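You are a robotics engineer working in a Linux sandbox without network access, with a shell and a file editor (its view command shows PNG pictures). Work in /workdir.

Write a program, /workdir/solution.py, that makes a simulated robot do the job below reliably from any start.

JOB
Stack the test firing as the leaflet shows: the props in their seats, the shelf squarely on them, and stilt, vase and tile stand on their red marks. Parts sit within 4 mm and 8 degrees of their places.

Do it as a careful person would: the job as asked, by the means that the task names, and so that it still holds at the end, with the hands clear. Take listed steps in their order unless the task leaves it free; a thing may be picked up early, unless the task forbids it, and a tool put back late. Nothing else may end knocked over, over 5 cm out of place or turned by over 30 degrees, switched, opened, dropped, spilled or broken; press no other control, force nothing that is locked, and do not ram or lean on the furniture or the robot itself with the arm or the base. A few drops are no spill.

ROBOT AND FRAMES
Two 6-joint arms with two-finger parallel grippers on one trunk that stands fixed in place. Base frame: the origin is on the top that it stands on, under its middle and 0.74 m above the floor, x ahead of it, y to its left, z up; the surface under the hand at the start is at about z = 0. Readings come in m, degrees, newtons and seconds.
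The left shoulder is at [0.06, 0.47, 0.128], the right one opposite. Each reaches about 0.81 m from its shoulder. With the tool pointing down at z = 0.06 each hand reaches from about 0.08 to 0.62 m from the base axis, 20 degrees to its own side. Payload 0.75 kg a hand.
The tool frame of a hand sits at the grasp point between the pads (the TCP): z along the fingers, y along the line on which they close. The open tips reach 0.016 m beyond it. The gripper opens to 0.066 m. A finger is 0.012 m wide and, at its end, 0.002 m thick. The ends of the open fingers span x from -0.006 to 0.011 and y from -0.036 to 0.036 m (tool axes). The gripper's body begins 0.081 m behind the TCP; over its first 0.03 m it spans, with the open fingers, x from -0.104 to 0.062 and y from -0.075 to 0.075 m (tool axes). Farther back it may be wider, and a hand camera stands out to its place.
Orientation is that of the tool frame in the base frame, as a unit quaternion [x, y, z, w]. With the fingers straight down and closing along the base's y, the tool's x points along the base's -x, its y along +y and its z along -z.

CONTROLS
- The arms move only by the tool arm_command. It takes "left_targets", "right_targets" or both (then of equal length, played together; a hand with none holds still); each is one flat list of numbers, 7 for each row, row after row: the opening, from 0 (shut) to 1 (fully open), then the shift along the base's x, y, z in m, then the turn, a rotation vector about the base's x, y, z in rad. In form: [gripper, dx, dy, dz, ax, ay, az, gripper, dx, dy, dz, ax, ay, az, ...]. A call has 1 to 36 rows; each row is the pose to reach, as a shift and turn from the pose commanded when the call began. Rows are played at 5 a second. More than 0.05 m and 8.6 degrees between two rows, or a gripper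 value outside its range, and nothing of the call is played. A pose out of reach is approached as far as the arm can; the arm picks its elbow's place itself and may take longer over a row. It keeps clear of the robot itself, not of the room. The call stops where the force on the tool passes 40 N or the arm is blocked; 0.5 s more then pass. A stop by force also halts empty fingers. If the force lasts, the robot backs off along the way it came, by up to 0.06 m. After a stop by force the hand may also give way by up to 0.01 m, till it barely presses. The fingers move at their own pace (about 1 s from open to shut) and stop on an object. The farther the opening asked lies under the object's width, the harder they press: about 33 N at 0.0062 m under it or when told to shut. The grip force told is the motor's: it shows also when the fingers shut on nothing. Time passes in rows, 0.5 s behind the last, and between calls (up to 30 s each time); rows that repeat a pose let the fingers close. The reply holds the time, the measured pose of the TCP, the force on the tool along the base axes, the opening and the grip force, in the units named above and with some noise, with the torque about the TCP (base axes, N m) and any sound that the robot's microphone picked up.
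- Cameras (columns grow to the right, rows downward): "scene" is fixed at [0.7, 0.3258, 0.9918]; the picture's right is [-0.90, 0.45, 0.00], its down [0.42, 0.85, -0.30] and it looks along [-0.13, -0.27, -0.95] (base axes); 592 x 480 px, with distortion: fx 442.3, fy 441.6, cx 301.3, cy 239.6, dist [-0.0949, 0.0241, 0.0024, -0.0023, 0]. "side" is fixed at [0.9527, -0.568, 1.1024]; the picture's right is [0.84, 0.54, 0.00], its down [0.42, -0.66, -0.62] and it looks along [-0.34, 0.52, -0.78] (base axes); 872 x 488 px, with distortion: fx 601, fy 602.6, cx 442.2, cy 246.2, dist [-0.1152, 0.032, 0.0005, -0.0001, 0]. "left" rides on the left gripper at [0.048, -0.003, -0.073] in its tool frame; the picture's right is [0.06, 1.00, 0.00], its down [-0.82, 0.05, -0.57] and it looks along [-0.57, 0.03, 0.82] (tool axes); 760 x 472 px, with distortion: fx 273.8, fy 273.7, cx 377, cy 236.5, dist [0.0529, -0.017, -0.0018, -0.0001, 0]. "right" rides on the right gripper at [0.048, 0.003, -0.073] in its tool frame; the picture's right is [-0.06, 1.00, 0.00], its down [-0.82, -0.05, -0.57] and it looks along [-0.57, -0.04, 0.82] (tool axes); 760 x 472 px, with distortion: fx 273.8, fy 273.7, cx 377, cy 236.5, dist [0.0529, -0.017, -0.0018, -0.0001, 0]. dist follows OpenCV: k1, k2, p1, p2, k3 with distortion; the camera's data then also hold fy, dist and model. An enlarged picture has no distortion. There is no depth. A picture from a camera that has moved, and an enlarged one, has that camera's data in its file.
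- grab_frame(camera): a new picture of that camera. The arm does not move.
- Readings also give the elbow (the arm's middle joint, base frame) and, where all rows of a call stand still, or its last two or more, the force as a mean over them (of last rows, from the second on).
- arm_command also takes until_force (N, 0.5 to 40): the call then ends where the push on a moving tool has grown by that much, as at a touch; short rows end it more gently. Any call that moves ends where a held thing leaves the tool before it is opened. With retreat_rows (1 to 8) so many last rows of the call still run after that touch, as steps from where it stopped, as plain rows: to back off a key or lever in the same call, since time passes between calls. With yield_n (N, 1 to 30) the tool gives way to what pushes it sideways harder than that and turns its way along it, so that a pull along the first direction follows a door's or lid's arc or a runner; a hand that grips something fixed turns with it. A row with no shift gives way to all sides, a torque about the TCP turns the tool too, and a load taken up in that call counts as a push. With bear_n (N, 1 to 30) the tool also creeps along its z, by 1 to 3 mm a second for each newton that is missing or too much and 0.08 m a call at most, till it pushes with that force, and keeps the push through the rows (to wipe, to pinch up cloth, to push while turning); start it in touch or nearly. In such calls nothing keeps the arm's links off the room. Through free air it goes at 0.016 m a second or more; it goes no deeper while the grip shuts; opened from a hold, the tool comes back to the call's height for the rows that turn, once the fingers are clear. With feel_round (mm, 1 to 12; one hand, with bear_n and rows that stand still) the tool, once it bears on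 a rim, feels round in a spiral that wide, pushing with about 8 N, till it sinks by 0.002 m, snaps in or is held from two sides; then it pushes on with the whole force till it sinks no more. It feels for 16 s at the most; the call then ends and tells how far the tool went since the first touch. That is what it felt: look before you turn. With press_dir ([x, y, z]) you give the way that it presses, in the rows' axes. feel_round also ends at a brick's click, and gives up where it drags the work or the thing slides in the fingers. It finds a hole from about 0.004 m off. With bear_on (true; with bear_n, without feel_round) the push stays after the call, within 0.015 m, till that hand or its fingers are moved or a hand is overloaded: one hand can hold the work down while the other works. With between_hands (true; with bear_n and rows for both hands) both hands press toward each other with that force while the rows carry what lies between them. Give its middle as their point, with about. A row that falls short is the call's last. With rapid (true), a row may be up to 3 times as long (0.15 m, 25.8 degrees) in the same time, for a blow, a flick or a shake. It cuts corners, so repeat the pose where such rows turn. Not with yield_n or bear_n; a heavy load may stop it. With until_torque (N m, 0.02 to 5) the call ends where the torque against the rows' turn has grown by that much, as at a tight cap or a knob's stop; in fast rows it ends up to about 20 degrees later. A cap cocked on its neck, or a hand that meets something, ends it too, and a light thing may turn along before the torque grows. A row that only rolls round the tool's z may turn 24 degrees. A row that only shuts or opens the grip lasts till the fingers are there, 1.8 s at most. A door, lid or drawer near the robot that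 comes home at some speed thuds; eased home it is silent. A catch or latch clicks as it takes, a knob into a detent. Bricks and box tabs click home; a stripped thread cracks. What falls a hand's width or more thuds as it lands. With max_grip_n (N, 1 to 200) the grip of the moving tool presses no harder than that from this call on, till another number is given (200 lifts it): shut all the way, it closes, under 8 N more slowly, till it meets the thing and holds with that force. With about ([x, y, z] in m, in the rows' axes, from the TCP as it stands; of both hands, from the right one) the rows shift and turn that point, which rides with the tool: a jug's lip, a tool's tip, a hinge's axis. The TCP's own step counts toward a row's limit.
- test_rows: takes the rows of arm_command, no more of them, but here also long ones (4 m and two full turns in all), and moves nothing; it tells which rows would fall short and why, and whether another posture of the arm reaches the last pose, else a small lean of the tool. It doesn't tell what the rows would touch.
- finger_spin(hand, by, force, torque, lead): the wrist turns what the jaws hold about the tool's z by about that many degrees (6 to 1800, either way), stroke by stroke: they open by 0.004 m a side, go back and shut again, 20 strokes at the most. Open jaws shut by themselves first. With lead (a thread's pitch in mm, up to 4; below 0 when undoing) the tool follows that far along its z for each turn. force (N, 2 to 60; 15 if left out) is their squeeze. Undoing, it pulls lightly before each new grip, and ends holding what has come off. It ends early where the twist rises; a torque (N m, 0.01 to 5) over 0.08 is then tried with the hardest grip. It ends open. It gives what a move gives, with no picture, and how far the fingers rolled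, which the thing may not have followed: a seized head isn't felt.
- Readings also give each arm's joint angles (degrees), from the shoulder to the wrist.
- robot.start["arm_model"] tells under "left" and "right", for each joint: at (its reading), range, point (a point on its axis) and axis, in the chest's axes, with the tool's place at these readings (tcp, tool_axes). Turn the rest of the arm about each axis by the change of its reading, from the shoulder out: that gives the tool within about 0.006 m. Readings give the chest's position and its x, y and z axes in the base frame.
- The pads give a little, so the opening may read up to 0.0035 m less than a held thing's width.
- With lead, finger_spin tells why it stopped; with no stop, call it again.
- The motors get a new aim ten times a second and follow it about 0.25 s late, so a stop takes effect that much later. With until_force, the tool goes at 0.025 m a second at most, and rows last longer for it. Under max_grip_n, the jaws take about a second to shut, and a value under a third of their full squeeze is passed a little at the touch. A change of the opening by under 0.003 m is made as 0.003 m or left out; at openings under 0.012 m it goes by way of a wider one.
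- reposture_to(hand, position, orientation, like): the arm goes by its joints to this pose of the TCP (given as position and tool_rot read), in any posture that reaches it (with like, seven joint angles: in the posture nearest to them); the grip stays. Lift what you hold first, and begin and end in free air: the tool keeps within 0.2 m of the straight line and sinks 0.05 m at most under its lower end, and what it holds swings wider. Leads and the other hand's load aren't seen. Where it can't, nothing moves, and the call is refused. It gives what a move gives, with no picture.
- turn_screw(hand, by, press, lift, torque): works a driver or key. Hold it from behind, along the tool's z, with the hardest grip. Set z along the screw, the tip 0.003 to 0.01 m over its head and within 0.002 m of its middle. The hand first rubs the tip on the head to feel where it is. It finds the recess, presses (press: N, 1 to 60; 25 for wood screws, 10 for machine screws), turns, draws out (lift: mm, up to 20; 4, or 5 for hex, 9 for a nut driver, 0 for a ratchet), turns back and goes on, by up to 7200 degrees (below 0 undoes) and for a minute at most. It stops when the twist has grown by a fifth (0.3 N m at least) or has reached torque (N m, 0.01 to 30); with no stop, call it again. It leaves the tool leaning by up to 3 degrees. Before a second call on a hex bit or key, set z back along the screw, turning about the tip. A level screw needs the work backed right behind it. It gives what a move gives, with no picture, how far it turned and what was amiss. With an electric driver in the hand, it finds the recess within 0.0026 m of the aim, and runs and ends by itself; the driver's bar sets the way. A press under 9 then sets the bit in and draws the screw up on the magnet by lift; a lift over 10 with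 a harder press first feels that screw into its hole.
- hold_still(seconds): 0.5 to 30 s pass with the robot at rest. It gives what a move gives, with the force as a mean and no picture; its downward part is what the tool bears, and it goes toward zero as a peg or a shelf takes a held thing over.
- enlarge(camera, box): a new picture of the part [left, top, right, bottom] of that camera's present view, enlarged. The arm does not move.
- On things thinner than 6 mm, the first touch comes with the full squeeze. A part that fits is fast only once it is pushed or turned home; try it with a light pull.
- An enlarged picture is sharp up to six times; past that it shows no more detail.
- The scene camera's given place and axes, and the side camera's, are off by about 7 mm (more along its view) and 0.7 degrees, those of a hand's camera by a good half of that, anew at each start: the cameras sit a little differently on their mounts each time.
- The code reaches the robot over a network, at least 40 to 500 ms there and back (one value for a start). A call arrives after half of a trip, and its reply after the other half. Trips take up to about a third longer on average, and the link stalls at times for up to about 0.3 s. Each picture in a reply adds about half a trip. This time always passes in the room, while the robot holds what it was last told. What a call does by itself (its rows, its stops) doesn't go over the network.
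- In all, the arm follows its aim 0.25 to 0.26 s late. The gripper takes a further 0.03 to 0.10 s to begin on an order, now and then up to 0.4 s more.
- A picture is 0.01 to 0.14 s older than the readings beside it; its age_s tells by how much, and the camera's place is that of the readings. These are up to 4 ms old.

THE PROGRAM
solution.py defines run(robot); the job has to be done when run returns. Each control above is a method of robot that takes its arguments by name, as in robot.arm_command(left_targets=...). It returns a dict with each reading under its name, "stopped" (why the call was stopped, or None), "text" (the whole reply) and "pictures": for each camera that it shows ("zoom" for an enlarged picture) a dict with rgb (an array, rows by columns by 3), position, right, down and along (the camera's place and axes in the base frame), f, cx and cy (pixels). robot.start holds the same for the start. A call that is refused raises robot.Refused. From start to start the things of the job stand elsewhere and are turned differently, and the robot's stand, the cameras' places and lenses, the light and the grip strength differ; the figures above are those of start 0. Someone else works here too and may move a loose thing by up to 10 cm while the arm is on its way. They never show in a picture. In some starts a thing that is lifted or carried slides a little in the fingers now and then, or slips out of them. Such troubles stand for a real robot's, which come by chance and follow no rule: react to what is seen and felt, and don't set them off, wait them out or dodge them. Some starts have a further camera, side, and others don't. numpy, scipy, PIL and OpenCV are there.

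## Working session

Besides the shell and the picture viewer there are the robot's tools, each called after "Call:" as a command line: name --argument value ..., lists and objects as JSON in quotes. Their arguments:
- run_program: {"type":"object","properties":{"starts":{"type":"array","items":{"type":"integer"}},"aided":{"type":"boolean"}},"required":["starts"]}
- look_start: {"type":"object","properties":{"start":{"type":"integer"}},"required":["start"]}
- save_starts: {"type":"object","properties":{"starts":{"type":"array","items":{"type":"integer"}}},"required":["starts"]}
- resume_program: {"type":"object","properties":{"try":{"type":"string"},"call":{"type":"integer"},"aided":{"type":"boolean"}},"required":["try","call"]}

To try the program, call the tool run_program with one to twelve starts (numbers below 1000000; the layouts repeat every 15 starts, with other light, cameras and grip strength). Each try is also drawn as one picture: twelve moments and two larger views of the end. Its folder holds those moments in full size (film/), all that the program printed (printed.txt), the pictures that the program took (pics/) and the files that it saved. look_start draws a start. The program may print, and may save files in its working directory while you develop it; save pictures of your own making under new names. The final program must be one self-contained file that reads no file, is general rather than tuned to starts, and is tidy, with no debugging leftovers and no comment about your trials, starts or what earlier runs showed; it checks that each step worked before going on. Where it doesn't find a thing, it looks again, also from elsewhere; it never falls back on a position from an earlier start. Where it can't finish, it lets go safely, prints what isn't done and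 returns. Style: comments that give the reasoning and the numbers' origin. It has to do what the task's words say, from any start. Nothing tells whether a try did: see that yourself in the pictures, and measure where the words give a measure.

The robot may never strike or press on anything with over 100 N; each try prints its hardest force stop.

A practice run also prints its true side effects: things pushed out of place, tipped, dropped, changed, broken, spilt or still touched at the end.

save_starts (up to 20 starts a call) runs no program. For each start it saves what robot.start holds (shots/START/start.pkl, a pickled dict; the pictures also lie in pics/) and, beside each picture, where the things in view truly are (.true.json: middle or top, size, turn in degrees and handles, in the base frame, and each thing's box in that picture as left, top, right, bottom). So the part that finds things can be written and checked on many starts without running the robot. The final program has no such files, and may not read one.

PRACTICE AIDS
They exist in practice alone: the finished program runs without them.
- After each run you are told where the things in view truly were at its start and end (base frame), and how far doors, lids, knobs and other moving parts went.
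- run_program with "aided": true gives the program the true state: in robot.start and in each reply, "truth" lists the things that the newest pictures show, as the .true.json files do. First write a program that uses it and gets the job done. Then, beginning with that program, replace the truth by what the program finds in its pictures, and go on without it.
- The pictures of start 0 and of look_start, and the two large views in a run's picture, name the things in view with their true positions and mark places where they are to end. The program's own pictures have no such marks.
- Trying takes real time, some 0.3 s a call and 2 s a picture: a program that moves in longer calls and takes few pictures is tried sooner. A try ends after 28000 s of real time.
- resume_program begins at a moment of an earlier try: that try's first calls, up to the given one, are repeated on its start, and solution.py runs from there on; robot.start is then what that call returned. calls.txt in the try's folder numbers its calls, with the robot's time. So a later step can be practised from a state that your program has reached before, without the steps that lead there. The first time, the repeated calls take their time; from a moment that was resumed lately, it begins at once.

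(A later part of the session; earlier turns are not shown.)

```bash
cd /workdir; ls -la . src dev; cat src/a_head.py; cat src/b_shapes.py
```

```text
.:
total 48
drwxr-xr-x  9 agent agent  4096 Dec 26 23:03 .
drwxr-xr-x 22 root  root   4096 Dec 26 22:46 ..
drwxr-xr-x  3 agent agent  4096 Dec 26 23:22 dev
drwxr-xr-x  2 agent agent  4096 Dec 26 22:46 pics
drwxr-xr-x 29 agent agent  4096 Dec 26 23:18 runs
drwxr-xr-x 17 agent agent  4096 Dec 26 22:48 shots
-rw-r--r--  1 agent agent 11134 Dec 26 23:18 solution.py
drwxr-xr-x  2 agent agent  4096 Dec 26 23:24 src
drwxr-xr-x  3 agent agent  4096 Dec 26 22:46 start0
drwxr-xr-x  2 agent agent  4096 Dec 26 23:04 v

dev:
total 140
drwxr-xr-x 3 agent agent  4096 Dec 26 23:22 .
drwxr-xr-x 9 agent agent  4096 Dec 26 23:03 ..
-rw-r--r-- 1 agent agent  4072 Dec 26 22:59 base.py
-rw-r--r-- 1 agent agent  3009 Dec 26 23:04 calib.py
-rw-r--r-- 1 agent agent  4751 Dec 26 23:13 calibf.py
-rw-r--r-- 1 agent agent 15087 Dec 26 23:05 cams.pkl
-rw-r--r-- 1 agent agent  1232 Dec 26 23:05 dims.json
-rw-r--r-- 1 agent agent  1232 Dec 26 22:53 e1.py
-rw-r--r-- 1 agent agent  1341 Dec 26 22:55 e2.py
-rw-r--r-- 1 agent agent  1416 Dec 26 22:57 e3.py
-rw-r--r-- 1 agent agent  1974 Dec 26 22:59 e4.py
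-rw-r--r-- 1 agent agent  1000 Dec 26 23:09 e5.py
-rw-r--r-- 1 agent agent  1938 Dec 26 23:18 e6.py
-rw-r--r-- 1 agent agent 24103 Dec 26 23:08 handdata.pkl
-rw-r--r-- 1 agent agent  4117 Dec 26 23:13 mounts.pkl
drwxr-xr-x 2 agent agent  4096 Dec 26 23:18 src_old
-rw-r--r-- 1 agent agent  1324 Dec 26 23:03 t1.py
-rw-r--r-- 1 agent agent  1328 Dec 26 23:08 t2.py
-rw-r--r-- 1 agent agent   709 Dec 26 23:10 t3.py
-rw-r--r-- 1 agent agent   550 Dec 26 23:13 t4.py
-rw-r--r-- 1 agent agent  1015 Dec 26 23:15 t5.py
-rw-r--r-- 1 agent agent  1762 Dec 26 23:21 t6.py
-rw-r--r-- 1 agent agent   141 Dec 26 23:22 t7.py
-rw-r--r-- 1 agent agent  1530 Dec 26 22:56 util.py
-rw-r--r-- 1 agent agent  1479 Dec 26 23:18 vis.py

src:
total 48
drwxr-xr-x 2 agent agent  4096 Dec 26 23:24 .
drwxr-xr-x 9 agent agent  4096 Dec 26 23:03 ..
-rw-r--r-- 1 agent agent  2572 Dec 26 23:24 a_head.py
-rw-r--r-- 1 agent agent 11347 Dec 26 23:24 b_shapes.py
-rw-r--r-- 1 agent agent 14288 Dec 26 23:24 c_vision.py
-rw-r--r-- 1 agent agent  6796 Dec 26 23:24 d_arm.py
"""Stack the test firing as its leaflet shows.

The leaflet's order is: stilt on the slab's red ring, bowl on the stilt, three
props in their seats, shelf on the props, vase on the shelf's red ring, stand on
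its red oblong, and the two tiles in the stand.

The arms are soft and their readings are off by degrees, while seats and slots
leave about a millimetre. So every move is steered by the hand's own camera,
which sees fingers, part and target in one picture.
"""
import functools
import itertools

import cv2
import numpy as np
from scipy.linalg import block_diag
from scipy.spatial.transform import Rotation

MM = 1e-3
DEG = np.pi / 180
UP = np.array([0.0, 0.0, 1.0])


class Trouble(Exception):
    """A step did not go as planned, and the robot has to look again."""


# ---------------------------------------------------------------------------
# Poses are 4 x 4 matrices, in metres. A step is a shift and a rotation vector.
# ---------------------------------------------------------------------------
def pose(p=(0, 0, 0), R=None):
    T = np.eye(4)
    T[:3, 3] = p
    if R is not None:
        T[:3, :3] = R
    return T


def inv(T):
    return pose(-T[:3, :3].T @ T[:3, 3], T[:3, :3].T)


def apply(T, points):
    return np.asarray(points) @ T[:3, :3].T + T[:3, 3]


def turn(rotvec):
    return Rotation.from_rotvec(rotvec).as_matrix()


def rot_y(a):
    c, s = np.cos(a), np.sin(a)
    return np.array([[c, 0, s], [0, 1, 0], [-s, 0, c]])


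def rot_z(a):
    c, s = np.cos(a), np.sin(a)
    return np.array([[c, -s, 0], [s, c, 0], [0, 0, 1]])


def nudged(T, step):
    """T shifted by step[:3] and turned about its own origin by step[3:]."""
    return pose(T[:3, 3] + step[:3], turn(step[3:]) @ T[:3, :3])


def step_between(A, B):
    """The step that nudges A onto B."""
    spin = Rotation.from_matrix(B[:3, :3] @ A[:3, :3].T).as_rotvec()
    return np.r_[B[:3, 3] - A[:3, 3], spin]


def shifted(T, shift):
    return pose(T[:3, 3] + shift, T[:3, :3])


def spun(T, angle):
    """T turned about the vertical through its origin."""
    return pose(T[:3, 3], rot_z(angle) @ T[:3, :3])


def yaw_of(T):
    return np.arctan2(T[1, 0] - T[0, 1], T[0, 0] + T[1, 1])


def lean_of(T):
    return np.arccos(np.clip(T[2, 2], -1, 1))


def wrap(a, period=2 * np.pi):
    return (a + period / 2) % period - period / 2


def norm(v):
    return np.linalg.norm(v, axis=-1)


def doubt(across, up, lean, yaw):
    """Standard deviations of a step, from mm and degrees."""
    return np.array([across * MM] * 2 + [up * MM] + [lean * DEG] * 2 + [yaw * DEG])


# ---------------------------------------------------------------------------
# Shapes. Sizes are in mm, measured in enlarged pictures of the parts. Each
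# shape has its origin in the middle of its foot.
# ---------------------------------------------------------------------------
# Typical RGB of each surface. Only the way the colour changes across an edge
# is used, so the light and a camera's colour cast matter little.
PAINTS = dict(
    table=(205, 170, 120), board=(108, 82, 63), wood=(190, 155, 100),
    slab=(222, 205, 162), slab_side=(165, 148, 115), band=(55, 48, 42),
    seat=(175, 155, 118), red=(135, 58, 36), wash=(228, 218, 200),
    clay=(210, 165, 112), clay_side=(178, 128, 80), hole=(60, 42, 28),
    stilt=(222, 210, 188), stilt_side=(175, 160, 135), pink=(205, 105, 110),
    pink_inside=(115, 48, 58), yellow=(205, 165, 35), brick=(175, 78, 44),
    slot=(60, 22, 13), green=(95, 155, 95), blue=(85, 110, 180),
    paper=(205, 198, 185), black=(25, 22, 20), room=(140, 130, 115))
PAINT_NAMES = list(PAINTS)
MARK_WIDTH = 1.6 * MM


def circle(r, x=0, y=0, n=32):
    a = np.arange(n) * 2 * np.pi / n
    return np.c_[x + r * np.cos(a), y + r * np.sin(a)]


def oblong(half_x, half_y, x=0, y=0, cut=0):
    """An anticlockwise outline, with its corners cut off if asked."""
    if cut:
        half = [(half_x, half_y - cut), (half_x - cut, half_y),
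                (cut - half_x, half_y), (-half_x, half_y - cut)]
    else:
        half = [(half_x, half_y), (-half_x, half_y)]
    return np.r_[np.array(half), -np.array(half)] + (x, y)


def at_height(outline, z):
    return np.c_[outline, np.full(len(outline), z)]


class Shape:
    """Painted triangles and red lines to see it by, and solids to keep clear of.

    `period` is the turn about the vertical after which it looks the same; a
    round shape has 0.
    """

    def __init__(self, period=360):
        self.period = period * DEG
        self.points, self.faces, self.paints, self.lifts = [], [], [], []
        self.marks, self.solids = np.zeros((0, 2, 3)), np.zeros((0, 7))

    def _add(self, points, faces, paints, lift=0.0):
        self.faces += list(np.add(faces, len(self.points)))
        self.points += list(points * MM)
        self.paints += [PAINT_NAMES.index(paint) for paint in paints]
        self.lifts += [lift] * len(faces)
        return self

    def loft(self, rings, paints):
        """A body through (outline, z) rings. Paints run from the foot to the top,
        and a body that closes on itself has no top."""
        n = len(rings[0][0])
        fan = np.array([(0, i, i + 1) for i in range(1, n - 1)])
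        band = np.array([face for i in range(n) for j in [(i + 1) % n]
                         for face in ((i, j, j + n), (i, j + n, i + n))])
        parts = [(band + k * n, paints[k]) for k in range(len(rings) - 1)]
        if len(paints) == len(rings):
            parts += [(fan[:, ::-1], paints[0]), (fan + (len(rings) - 1) * n, paints[-1])]
        return self._add(np.vstack([at_height(*ring) for ring in rings]),
                         np.vstack([faces for faces, _ in parts]),
                         [paint for faces, paint in parts for _ in faces])

    def lathe(self, profile, paints, x=0, y=0, n=32):
        return self.loft([(circle(r, x, y, n), z) for r, z in profile], paints)

    def block(self, half_x, half_y, low, high, side, top, x=0, y=0):
        outline = oblong(half_x, half_y, x, y)
        self.solid(low, high, half_x, half_y, x=x, y=y)
        return self.loft([(outline, low), (outline, high)], [side, top])

    def opening(self, outline, z, paint):
        """A recess, drawn as a dark patch that shows through the top face."""
        fan = [(0, i, i + 1) for i in range(1, len(outline) - 1)]
        return self._add(at_height(outline, z), fan, [paint] * len(fan), lift=4.5 * MM)

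    def mark(self, outline, z):
        line = at_height(outline, z) * MM
        self.marks = np.r_[self.marks, np.stack([line, np.roll(line, -1, 0)], 1)]
        return self

    def solid(self, low, high, half_x=0, half_y=0, r=0, x=0, y=0):
        """An upright box grown sideways by r; without the box, a cylinder."""
        row = np.array([[x, y, (low + high) / 2, half_x, half_y, (high - low) / 2, r]])
        self.solids = np.r_[self.solids, row * MM]
        return self

    def done(self):
        self.points, self.faces = np.array(self.points), np.array(self.faces)
        self.paints, self.lifts = np.array(self.paints), np.array(self.lifts)
        a, b, c = self.points[self.faces].transpose(1, 0, 2)
        self.normals = np.cross(b - a, c - a)
        sides = {}
        for k, face in enumerate(self.faces.tolist()):
            for i, j in zip(face, face[1:] + face[:1]):
                sides.setdefault((min(i, j), max(i, j)), []).append(k)
        self.edges = np.array(list(sides))
        self.sides = np.array([(s[0], s[-1]) for s in sides.values()])
        self.low, self.high = self.points.min(0), self.points.max(0)
        self.middle = (self.low + self.high) / 2
        self.radius = norm(self.points - self.middle).max()
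        return self

    def skin(self):
        """Points some 7 mm apart all over the surface, the corners among them."""
        points = [self.points]
        for corners in self.points[self.faces]:
            n = int(norm(corners - np.roll(corners, 1, 0)).max() / (5 * MM)) + 1
            i, j = np.triu_indices(n + 1)
            points.append(np.c_[i, j - i, n - j] / n @ corners)
        points = np.vstack(points)
        return points[np.unique(np.round(points / (7 * MM)), axis=0, return_index=True)[1]]


def board_shape():
    shape = Shape().block(140, 340, 0, 12, "table", "board")
    shape.block(12.7, 50, 12, 26, "wood", "wood", x=-85, y=-180)  # the tiles' rack
    for y in (183, 287):  # the shelf's rests
        shape.block(48, 8, 12, 42, "wood", "wood", x=-55, y=y)
    return shape.done()


def slab_shape():
    outline = oblong(80.2, 100.1, cut=15)
    shape = Shape().loft([(outline, z) for z in (0, 5, 17.7, 30)],
                         ["slab_side", "band", "slab_side", "slab"])
    for x, y, _ in SEATS:
        shape.opening(circle(13.5, x, y), 30, "seat")
    return shape.mark(circle(24, *STILT_MARK[:2], n=48), 30).solid(0, 30, 62, 82, 18).done()


def shelf_shape():
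    outline = oblong(62, 82)
    shape = Shape().loft([(outline, 0), (outline, 10)], ["clay", "wash"]).solid(0, 10, 13, 12)
    for side in (-1, 1):
        shape.opening(oblong(12.9, 12.9, 0, 25 * side, cut=1.5), 10, "hole")
        shape.solid(0, 10, 24.5, 82, x=37.5 * side).solid(0, 10, 13, 22, y=60 * side)
    shape.mark(circle(21, *VASE_MARK[:2], n=48), 10)
    return shape.mark(oblong(15, 40, *STAND_MARK[:2]), 10).done()


def stilt_shape():
    shape = Shape(120).lathe([(21, 0), (21, 9.3), (12, 9.3), (12, 0), (21, 0)],
                             ["stilt_side", "stilt", "stilt_side", "stilt_side"])
    for x, y in -circle(16, n=3):
        shape.lathe([(3.3, 9.3), (1.4, 14)], ["stilt_side", "stilt"], x, y, n=12)
    return shape.solid(0, 9.3, r=21.3).solid(9.3, 14, r=18).done()


def stand_shape():
    shape = Shape(180).block(12.9, 37, 0, 18, "brick", "brick")
    for x, y, _ in SLOTS.values():
        shape.opening(oblong(3.95, 13.4, x, y), 17.3, "slot")
    return shape.done()


def tile_shape(glaze):
    outline = oblong(3.5, 13)
    shape = Shape(180).loft([(outline, z) for z in (0, 20.7, 50)], ["clay_side", glaze, glaze])
    return shape.solid(0, 50, 3.5, 13).done()


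def finger_shape(side):
    """In tool axes, from the inner edge of the tip. The wedge has a bulge at its root."""
    sections = [(-81, -24, 19, 8, 27), (-58, -24, 26, 7.3, 27), (-44, -23, 25.5, 6, 27),
                (-39, -21.7, 18.8, 5.4, 26.5), (16, -1.8, 8.2, -0.1, 1.55)]
    rings = [(oblong((x1 - x0) / 2, (y1 - y0) / 2, (x1 + x0) / 2, side * (y1 + y0) / 2), z)
             for z, x0, x1, y0, y1 in sections]
    return Shape().loft(rings, ["black"] * 5).done()


# Where each part's foot belongs on the thing that bears it, as the leaflet shows.
STILT_MARK, BOWL_REST = (18, 0, 30), (0, 0, 14)
SEATS = [(-47, 0, 26), (42, -62, 26), (42, 62, 26)]
SHELF_REST = (0, 0, 90)
VASE_MARK, STAND_MARK = (-37, 0, 10), (40, 0, 10)
SLOTS = {"blue tile": (0, -18, 5), "green tile": (0, 18, 5)}
RACK_SLOTS = [(-85, -210, 17), (-85, -150, 17)]

SHAPES = {
    "table": Shape().block(365, 700, -20, 0, "table", "table", x=265).done(),
    "board": board_shape(),
    "slab": slab_shape(),
    "shelf": shelf_shape(),
    "stilt": stilt_shape(),
    "stand": stand_shape(),
    "blue tile": tile_shape("blue"),
    "green tile": tile_shape("green"),
    "prop": Shape(0).lathe([(11.4, 0), (12.5, 1.1), (12.5, 62.9), (11.4, 64)],
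                           ["clay_side", "clay_side", "clay", "clay"])
                    .opening(circle(5, n=20), 64, "hole").solid(0, 64, r=12.8).done(),
    "bowl": Shape(0).lathe([(22.9, 0), (26, 4.2), (28.1, 13.7), (28.3, 25), (28.5, 36),
                            (25, 36), (25, 13), (18, 4)], ["pink"] * 5 + ["pink_inside"] * 3)
                    .solid(0, 36, r=28.5).done(),
    "vase": Shape(0).lathe([(17.6, 0), (23.9, 8.3), (26.3, 21.6), (23.4, 37.6), (12.2, 54.6),
                            (11, 62.9), (14, 70)], ["yellow"] * 7)
                    .opening(circle(9, n=20), 70, "hole")
                    .solid(0, 38, r=26.3).solid(38, 48, r=22).solid(48, 70, r=15).done(),
    # The leaflet's sheet, in axes along its slant; its solid reaches back to the strut.
    "leaflet": Shape().loft([(oblong(164, 210, -164), z) for z in (-1, 0)], ["paper"] * 2)
                      .solid(-40, 0, 164, 210, x=-164).done(),
}
FINGERS = {side: finger_shape(side) for side in (-1, 1)}
LEAFLET_SLANT = rot_y(54 * DEG)


class Thing:
    """A shape at a pose. Its doubt holds it near that pose in a fit; None fixes it."""

    def __init__(self, name, T, doubt=None, shape=None, rides=False):
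        self.name, self.T, self.doubt, self.rides = name, T, doubt, rides
        self.shape = shape or SHAPES[name]

    @property
    def p(self):
        return self.T[:3, 3]

    @property
    def middle(self):
        return apply(self.T, self.shape.middle)

    def moved_to(self, T):
        return Thing(self.name, T, self.doubt, self.shape, self.rides)

    def distances(self, points):
        """How far each point lies outside the solids (below 0 inside)."""
        solids = self.shape.solids[:, None]
        beyond = np.abs(apply(inv(self.T), points) - solids[..., :3]) - solids[..., 3:6]
        x, y, z = beyond.transpose(2, 0, 1)
        aside = box_distance(x, y) - solids[..., 6]
        return box_distance(aside, z).min(0)


def box_distance(a, b):
    """The distance from a corner, given how far a point lies beyond its two sides."""
    return np.hypot(np.maximum(a, 0), np.maximum(b, 0)) + np.minimum(np.maximum(a, b), 0)


def clearance(points, radii, things, enough=30 * MM):
    """The least gap between some balls and the things, up to `enough`."""
    radii = np.broadcast_to(radii, len(points))
    for thing in things:
        near = norm(points - thing.middle) - radii < thing.shape.radius + max(enough, 0)
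        if near.any():
            enough = min(enough, (thing.distances(points[near]) - radii[near]).min())
    return enough
```

```bash
cd /workdir; cat src/c_vision.py; cat src/d_arm.py
```

```text
# ---------------------------------------------------------------------------
# Seeing: the shapes' edges are drawn into a picture, the real edges are sought
# beside them, and camera and things are moved till the two agree.
# ---------------------------------------------------------------------------
# Brightness, red against green and yellow against blue. The two hues count
# double, since shade changes them less than it changes brightness.
OPPONENT = np.array([[0.33, 0.34, 0.33], [1.2, -1.2, 0], [0.6, 0.6, -1.2]], np.float32)
PAINT_HUES = np.array(list(PAINTS.values())) @ OPPONENT.T
WIDEST_SHIFT = 48


class Picture:
    """A picture with its lens. Camera axes: x right, y down, z along."""

    def __init__(self, data):
        self.rgb = data["rgb"]
        self.size = np.array(self.rgb.shape[1::-1])
        self.f = np.array([data["f"], data.get("fy", data["f"])])
        self.centre = np.array([data["cx"], data["cy"]])
        self.dist = np.array(data.get("dist", np.zeros(5)), float)
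        axes = np.c_[data["right"], data["down"], data["along"]]
        self.told = pose(data["position"], Rotation.from_matrix(axes).as_matrix())
        self.hues = cv2.GaussianBlur(self.rgb.astype(np.float32) @ OPPONENT.T, (0, 0), 0.7)
        self._slopes = {}

    def pixels(self, points):
        depth = np.maximum(points[..., 2], 1e-4)
        x, y = points[..., 0] / depth, points[..., 1] / depth
        k1, k2, p1, p2, _ = self.dist
        r2 = np.minimum(x * x + y * y, 3.0)  # the lens model ends at the corners
        gain = 1 + k1 * r2 + k2 * r2 * r2
        bent = np.stack([x * gain + 2 * p1 * x * y + p2 * (r2 + 2 * x * x),
                         y * gain + p1 * (r2 + 2 * y * y) + 2 * p2 * x * y], -1)
        return bent * self.f + self.centre

    def rays(self, pixels):
        rays = np.c_[(pixels - self.centre) / self.f, np.ones(len(pixels))]
        for _ in range(6):
            rays[:, :2] += (pixels - self.pixels(rays)) / self.f
        return rays

    def holds(self, pixels, margin=0):
        return ((pixels >= margin) & (pixels <= self.size - 1 - margin)).all(-1)

    def slopes(self, shrink):
        """The hues' slopes across and down a shrunk copy, with a border all round."""
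        if shrink not in self._slopes:
            small = cv2.GaussianBlur(self.hues, (0, 0), 0.7 * shrink)[::shrink, ::shrink]
            slopes = np.dstack([cv2.Sobel(small, -1, 1, 0), cv2.Sobel(small, -1, 0, 1)]) / 8
            slopes /= norm(slopes)[..., None] + 6  # so that no one strong edge decides
            self._slopes[shrink] = np.pad(slopes, [(WIDEST_SHIFT,) * 2] * 2 + [(0, 0)])
        return self._slopes[shrink]


def cast(things, camera, rays):
    """Depth, thing and paint that each ray meets first; -1 stands for the room."""
    depth = np.full(len(rays), np.inf)
    owner, paint = np.full(len(rays), -1), np.full(len(rays), -1)
    units = rays / norm(rays)[:, None]
    for k, thing in enumerate(things):
        shape, T = thing.shape, inv(camera) @ thing.T
        near = np.flatnonzero(norm(np.cross(units, apply(T, shape.middle))) < shape.radius)
        if not len(near):
            continue
        corners = apply(T, shape.points)[shape.faces]
        front = np.flatnonzero(np.linalg.det(corners) < -1e-13)
        if not len(front):
            continue
        # A ray meets a triangle where it is a positive mix of the corners.
        unmix = np.linalg.inv(corners[front]).transpose(2, 1, 0).astype(np.float32)
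        mix = rays[near].astype(np.float32) @ unmix
        with np.errstate(divide="ignore"):
            reach = np.where(mix.min(0) >= 0, 1 / mix.sum(0), np.inf)
        face = (reach - shape.lifts[front].astype(np.float32)).argmin(1)
        reach = reach[np.arange(len(near)), face]
        wins = reach < depth[near]
        depth[near[wins]], owner[near[wins]] = reach[wins], k
        paint[near[wins]] = shape.paints[front[face[wins]]]
    return depth, owner, paint


class Edges:
    """Points along the visible edges of the watched things in one picture."""

    def __init__(self, picture, camera, things, watched, spacing=5.0):
        self.picture, self.things = picture, things
        rows = [self._sample(things.index(thing), camera, spacing) for thing in watched]
        self.owner, self.local, self.along, self.is_mark = map(np.concatenate, zip(*rows))
        points, pixels, normals = self.place(camera)
        aside = [picture.rays(pixels + side * normals) for side in (-2, 2)]
        found = cast(things, camera, np.vstack([points / points[:, 2:], *aside]))
        depth, owner, paint = (a.reshape(3, -1) for a in found)
        hidden = depth[0] < points[:, 2] - 3 * MM
        hidden |= ((owner != self.owner) & (depth < points[:, 2] - 6 * MM)).any(0)
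        before = np.where(self.is_mark, PAINT_NAMES.index("red"), paint[1])
        self.change = PAINT_HUES[paint[2]] - PAINT_HUES[before]
        # Against the room, or between like colours, either side may be the brighter.
        self.unsure = (paint[1:] < 0).any(0) | (norm(self.change) < 45)
        keep = ~hidden & (norm(self.change) > 15)
        for name in ("owner", "local", "along", "is_mark", "change", "unsure"):
            setattr(self, name, getattr(self, name)[keep])

    def _sample(self, k, camera, spacing):
        shape, T = self.things[k].shape, inv(camera) @ self.things[k].T
        front = ((inv(T)[:3, 3] - shape.points[shape.faces[:, 0]]) * shape.normals).sum(1) > 0
        a, b = shape.sides.T
        shows = (front[a] != front[b]) | (
            front[a] & ((a == b) | (shape.paints[a] != shape.paints[b])))
        lines = np.r_[shape.points[shape.edges[shows]], shape.marks]
        # Short pieces keep the spacing even along lines that run toward the lens.
        count = np.ceil(norm(lines[:, 1] - lines[:, 0]) / (4 * MM) + 1e-6).astype(int)
        line = np.repeat(np.arange(len(lines)), count)
        nth = np.arange(len(line)) - np.repeat(np.cumsum(count) - count, count)
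        piece = (lines[line, 1] - lines[line, 0]) / count[line, None]
        start = lines[line, 0] + piece * nth[:, None]
        ends = apply(T, np.stack([start, start + piece], 1))
        pixels = self.picture.pixels(ends)
        seen = (ends[..., 2] > 0.02).all(1) & self.picture.holds(pixels, 6).any(1)
        run = np.r_[0, np.cumsum(norm(pixels[:, 1] - pixels[:, 0]) * seen)]
        stops = np.arange(spacing / 2, run[-1], spacing)
        i = np.searchsorted(run, stops, "right") - 1
        local = start[i] + piece[i] * ((stops - run[i]) / (run[i + 1] - run[i]))[:, None]
        inside = self.picture.holds(self.picture.pixels(apply(T, local)), 6)
        i, local = i[inside], local[inside]
        return np.full(len(i), k), local, piece[i] / norm(piece[i])[:, None], line[i] >= shows.sum()

    def place(self, camera):
        """The points in the camera's axes, their pixels and the edges' normals."""
        T = (inv(camera) @ np.array([thing.T for thing in self.things]))[self.owner]
        points = np.einsum("nij,nj->ni", T[:, :3, :3], self.local) + T[:, :3, 3]
        ahead = points + np.einsum("nij,nj->ni", T[:, :3, :3], self.along) * 1e-4
        pixels = self.picture.pixels(points)
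        tangents = self.picture.pixels(ahead) - pixels
        tangents /= norm(tangents)[:, None] + 1e-12
        return points, pixels, tangents[:, ::-1] * (1, -1)

    def search(self, camera, reach):
        """Find the real edge within `reach` pixels of each point."""
        points, pixels, normals = self.place(camera)
        if not len(points):
            self.found, self.weight = pixels, np.zeros(0)
            return
        offsets = np.arange(-reach - 0.5, reach + 0.6, 0.5)
        tangents = normals[:, ::-1] * (-1, 1)

        def slope(offset):
            line = pixels[:, None] + offset[..., None] * normals[:, None]
            total = 0
            for sign, t in itertools.product((-1, 1), (-1.5, 0, 1.5)):
                at = line + 0.75 * sign * normals[:, None] + t * tangents[:, None]
                total = total + sign * cv2.remap(self.picture.hues, at.astype(np.float32), None,
                                                 cv2.INTER_LINEAR, borderMode=cv2.BORDER_REPLICATE)
            return total / 4.5

        # A red line is two opposite edges, one line's width apart.
        half = np.maximum(0.4 * MARK_WIDTH * self.picture.f[0] / points[:, 2], 1.0) * self.is_mark
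        step = slope(offsets + half[:, None])
        if self.is_mark.any():
            step[self.is_mark] = (step - slope(offsets - half[:, None]))[self.is_mark] / 2
        size = norm(step) + 1e-6
        agree = (step * self.change[:, None]).sum(2) / size / norm(self.change)[:, None]
        score = size * np.clip(1.5 * agree, 0.8 * self.unsure[:, None], 1)
        left, mid, right = score[:, :-2], score[:, 1:-1], score[:, 2:]
        peaks = np.where((mid > left) & (mid >= right), mid, 0)
        best = (np.sqrt(peaks) * np.exp(-0.5 * (offsets[1:-1] / reach) ** 2)).argmax(1)
        left, mid, right, peak = (a[np.arange(len(best)), best] for a in (left, mid, right, peaks))
        fine = np.clip(0.5 * (right - left) / np.maximum(2 * mid - left - right, 1e-6), -1, 1)
        self.found = pixels + (offsets[1:-1][best] + 0.5 * fine)[:, None] * normals
        # Grain gives slopes of about 2 a pixel, a clear edge 10 or more.
        self.weight = np.clip((peak - 2.5) / 7.5, 0, 1)

    def misses(self, camera):
        _, pixels, normals = self.place(camera)
        return ((self.found - pixels) * normals).sum(1)

    def best_shifts(self, camera, reach, shrink, count=1):
        """(score, shift in pixels) where all points together best lie on edges."""
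        _, pixels, normals = self.place(camera)
        use = ~self.is_mark & self.picture.holds(pixels, shrink)
        if use.sum() < 8:
            return []
        unit = self.change / norm(self.change)[:, None]
        expected = (normals[:, :, None] * unit[:, None]).reshape(-1, 6).astype(np.float32)
        slopes, r = self.picture.slopes(shrink), min(int(reach / shrink), WIDEST_SHIFT)
        at = np.rint(pixels[use] / shrink).astype(int) + WIDEST_SHIFT
        score = sum(slopes[v - r:v + r + 1, u - r:u + r + 1] @ e
                    for e, (u, v) in zip(expected[use], at)) / use.sum()
        v, u = np.nonzero(score >= cv2.dilate(score, np.ones((5, 5))))
        return [(score[v[k], u[k]], np.array([u[k] - r, v[k] - r]) * float(shrink))
                for k in np.argsort(-score[v, u])[:count]]


class Fit:
    """Camera and watched things, moved till their edges match the picture.

    The things themselves stay as they are. `seen` has a copy of each at its new
    pose, with its number of edge points and the share that found an edge.
    """

    def __init__(self, picture, camera, camera_cov, things, watched, reaches, first=None):
        self.picture, self.camera = picture, camera if first is None else first
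        self.seen = {thing: thing.moved_to(thing.T) for thing in things}
        self._ride(camera)
        twins, watched = list(self.seen.values()), [self.seen[thing] for thing in watched]
        free = [twin for twin in watched if twin.doubt is not None]
        stiffness = block_diag(np.linalg.inv(camera_cov), *(np.diag(t.doubt ** -2) for t in free))
        moved = np.r_[step_between(camera, self.camera), np.zeros(6 * len(free))]
        for n, reach in enumerate(reaches):
            if n % 2 == 0:
                self.edges = Edges(picture, self.camera, twins, watched)
            self.edges.search(self.camera, reach)
            for _ in range(3):
                J, miss = self._slopes(twins, free)
                # Far misses are other edges. Neighbouring points err together, so
                # each counts as 1.5 pixels of noise.
                weight = self.edges.weight / (1 + (miss / (0.35 * reach)) ** 2) ** 2 / 1.5 ** 2
                H = stiffness + J.T @ (J * weight[:, None])
                step = np.linalg.solve(H, J.T @ (miss * weight) - stiffness @ moved)
                moved += step
                for twin, part in zip(free, step[6:].reshape(-1, 6)):
                    twin.T = nudged(twin.T, part)
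                before, self.camera = self.camera, nudged(self.camera, step[:6])
                self._ride(before)
        cov = np.linalg.inv(H)
        self.camera_cov = cov[:6, :6]
        for twin, spread in zip(free, np.sqrt(np.diag(cov))[6:].reshape(-1, 6)):
            twin.doubt = spread
        good = (np.abs(self.edges.misses(self.camera)) < 1.3) & (self.edges.weight > 0.1)
        for k, twin in enumerate(twins):
            twin.points = int((self.edges.owner == k).sum())
            twin.share = good[self.edges.owner == k].sum() / max(twin.points, 1)
        self.share = good.sum() / max(len(good), 1)

    def _ride(self, before):
        for twin in self.seen.values():
            if twin.rides:
                twin.T = self.camera @ inv(before) @ twin.T

    def _slopes(self, twins, free):
        """How each point's miss changes with the steps of camera and things."""
        camera, owner = self.camera, self.edges.owner
        points, pixels, normals = self.edges.place(camera)
        pull = np.c_[normals, -(normals * points[:, :2]).sum(1) / points[:, 2]]
        pull = (pull * self.picture.f[0] / points[:, 2:]) @ camera[:3, :3].T
        world = apply(camera, points)

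        def about(T, mine):
            return np.c_[pull, np.cross(world - T[:3, 3], pull)] * mine[:, None]

        stays = np.array([not twin.rides for twin in twins])[owner]
        columns = [-about(camera, stays)] + [about(t.T, owner == twins.index(t)) for t in free]
        return np.hstack(columns), ((self.edges.found - pixels) * normals).sum(1)


def swung(picture, camera, shift):
    """The camera, turned so that what it sees moves by so many pixels."""
    return camera @ pose(R=turn([shift[1] / picture.f[1], -shift[0] / picture.f[0], 0]))


def slid(picture, camera, thing, shift):
    """The thing's pose, moved level so that it shows so many pixels aside."""
    pixel = picture.pixels(apply(inv(camera), thing.middle)) + shift
    ray = camera[:3, :3] @ picture.rays(pixel[None])[0]
    way = camera[:3, 3] - thing.middle
    return shifted(thing.T, way - ray * way[2] / ray[2])


# ---------------------------------------------------------------------------
# The arms. Link sizes and ranges are those of robot.start["arm_model"].
# ---------------------------------------------------------------------------
UPPER_ARM, FOREARM, HAND_LENGTH = np.hypot(0.3, 0.06), 0.3, 0.1998
ELBOW_BEND = np.arctan2(0.06, 0.3)
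FULL_REACH = UPPER_ARM + FOREARM
FULL_OPENING = 66 * MM
# The wrist keeps some 20 degrees off its straight posture, where it would flip.
JOINT_LOW = np.array([-170, -100, 4, -130, 18, -168]) * DEG
JOINT_HIGH = np.array([170, 68, 170, 130, 122, 168]) * DEG
# Half the width of each joint's friction band, measured by slow reversals.
FRICTION = np.array([0.32, 0.68, 0.43, 0.09, 0.07, 0.23]) * DEG
# How far a joint ends from where this model expects it.
SCATTER = np.array([0.1, 0.15, 0.2, 0.15, 0.2, 0.17]) * DEG
# Sag of each joint for a metre of level lever to the elbow, wrist and hand.
SAG = np.array([[0, 0, 0], [0.8, 0.6, 1.0], [0, 0.6, 1.0],
                [0, 0, 5], [0, 0, 4], [0, 0, 0]]) * DEG
HAND_WEIGHT_AT = np.array([-0.015, 0, -0.1])


class Arm:
    """Moves one arm so that its readings, not its aims, follow a path."""

    def __init__(self, robot, name):
        self.robot, self.name = robot, name
        self.side = 1 if name == "right" else -1
        self.shoulder = np.add(robot.start["chest position"],
                               robot.start["arm_model"][name]["point"][1])
        self.read(robot.start)
        self.opening = 1.0
        # For each joint: the sag beyond the model, and the friction band.
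        self.give = np.c_[np.zeros(6), FRICTION]
        self.give_cov = np.array([np.diag([(0.2 * DEG) ** 2, (0.15 * f) ** 2]) for f in FRICTION])
        self.aimed = self.forward(self.resting_aim(self.q))

    def frames(self, q):
        """The tool's pose, and each joint's place and axis."""
        waist = rot_z(self.side * q[0])
        fore = waist @ rot_y(q[1] + q[2])
        rolled = fore @ rot_z(self.side * q[3])
        R = rolled @ rot_y(q[4]) @ rot_z(self.side * q[5])
        elbow = self.shoulder + UPPER_ARM * waist @ rot_y(q[1] + ELBOW_BEND)[:, 2]
        wrist = elbow + FOREARM * fore[:, 2]
        places = np.array([self.shoulder, self.shoulder, elbow, wrist, wrist, wrist])
        axes = np.array([self.side * UP, waist[:, 1], waist[:, 1],
                         self.side * fore[:, 2], rolled[:, 1], self.side * R[:, 2]])
        return pose(wrist + HAND_LENGTH * R[:, 2], R), places, axes

    def forward(self, q):
        return self.frames(q)[0]

    def to_wrist(self, T):
        return T[:3, 3] - HAND_LENGTH * T[:3, 2] - self.shoulder

    def inverse(self, T):
        """The joints, elbow up, that come nearest to a pose."""
        x, y, z = self.to_wrist(T)
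        span = min(np.sqrt(x * x + y * y + z * z), FULL_REACH - 1e-6)
        lift = np.arccos((UPPER_ARM ** 2 + span ** 2 - FOREARM ** 2) / (2 * UPPER_ARM * span))
        fold = np.arccos((span ** 2 - UPPER_ARM ** 2 - FOREARM ** 2) / (2 * UPPER_ARM * FOREARM))
        waist, upper = np.arctan2(y, x), np.arctan2(np.hypot(x, y), z) - lift
        M = (rot_z(waist) @ rot_y(upper + fold)).T @ T[:3, :3]
        return np.array([self.side * waist, upper - ELBOW_BEND, fold + ELBOW_BEND,
                         self.side * np.arctan2(M[1, 2], M[0, 2]), np.arccos(M[2, 2]),
                         self.side * np.arctan2(M[2, 1], -M[2, 0])])

    def read(self, reply):
        R = Rotation.from_quat(reply[self.name + "_tool_rot"]).as_matrix()
        self.told = pose(reply[self.name + "_position"], R)
        self.q = self.inverse(self.told)
        self.width = reply[self.name + "_grip_width"]

    def sag(self, q):
        T, places, axes = self.frames(q)
        weights = np.array([places[2], places[3], apply(T, HAND_WEIGHT_AT)])
        moments = np.cross(weights - places[:, None], -UP)
        return ((moments * axes[:, None]).sum(2) * SAG).sum(1)

    def resting_aim(self, q):
        """The aim that holds the joints at q with no strain on their friction."""
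        return q - self.sag(q) - self.give[:, 0]

    def play(self, aims):
        """Send tool poses as rows, 36 a call."""
        for first in range(0, len(aims), 36):
            batch = aims[first:first + 36]
            rows = [[self.opening, *step_between(self.aimed, T)] for T in batch]
            reply = self.robot.arm_command(**{self.name + "_targets": np.ravel(rows).tolist()})
            self.read(reply)
            self.aimed = batch[-1]
            if reply["stopped"]:
                self.aimed = self.forward(self.resting_aim(self.q))
                self.give_cov[:, 0, 0] += (0.5 * DEG) ** 2
                raise Trouble(f"the {self.name} arm stopped: {reply['stopped']}")

    def follow(self, path, free=True):
        """Follow joint readings, one a row. `free` says that nothing is touched.

        A joint moves only once its aim leads by the friction band, so the lead
        is added while it moves and taken off at the end, which stops its creep.
        """
        travel = np.abs(path[-1] - self.q).max()
        lead, last, aims = np.zeros(6), self.q, []
        for q in path:
            lead, last = np.clip(lead + (q - last) / (0.05 * DEG), -1, 1), q
            aims.append(self.forward(self.resting_aim(q) + lead * self.give[:, 1]))
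        self.play(aims + [aims[-1]] * 2 + [self.forward(self.resting_aim(path[-1]))])
        # The miss at the end tells sag and friction, by a Kalman step for each joint.
        self.give_cov[:, 0, 0] += (0.015 * DEG + 0.002 * travel) ** 2
        for j in np.flatnonzero((np.abs(lead) > 0.9) & free):
            row = np.array([1, -lead[j]])
            gain = self.give_cov[j] @ row / (row @ self.give_cov[j] @ row + SCATTER[j] ** 2)
            self.give[j] += gain * (self.q[j] - path[-1][j])
            self.give_cov[j] -= np.outer(gain, row @ self.give_cov[j])

    def set_fingers(self, width):
        """Open or shut to a width; five rows are the second that this takes."""
        self.opening = float(np.clip(width / FULL_OPENING, 0, 1))
        self.play([self.aimed] * 5)

    def settle_aim(self):
        """Make the aim known exactly: rows only ever tell its change."""
        self.aimed = self.forward(self.resting_aim(self.q))
        self.read(self.robot.reposture_to(
            hand=self.name, position=self.aimed[:3, 3].tolist(),
            orientation=Rotation.from_matrix(self.aimed[:3, :3]).as_quat().tolist()))


def eased(count):
    """Fractions of a move, row by row, that start and end gently."""
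    return (1 - np.cos(np.pi * np.arange(1, count + 1) / count)) / 2


def hand_axes(heading, tilt):
    """Fingers closing level, tilted from straight down to point along heading."""
    return rot_z(heading) @ rot_y(np.pi - tilt)
```

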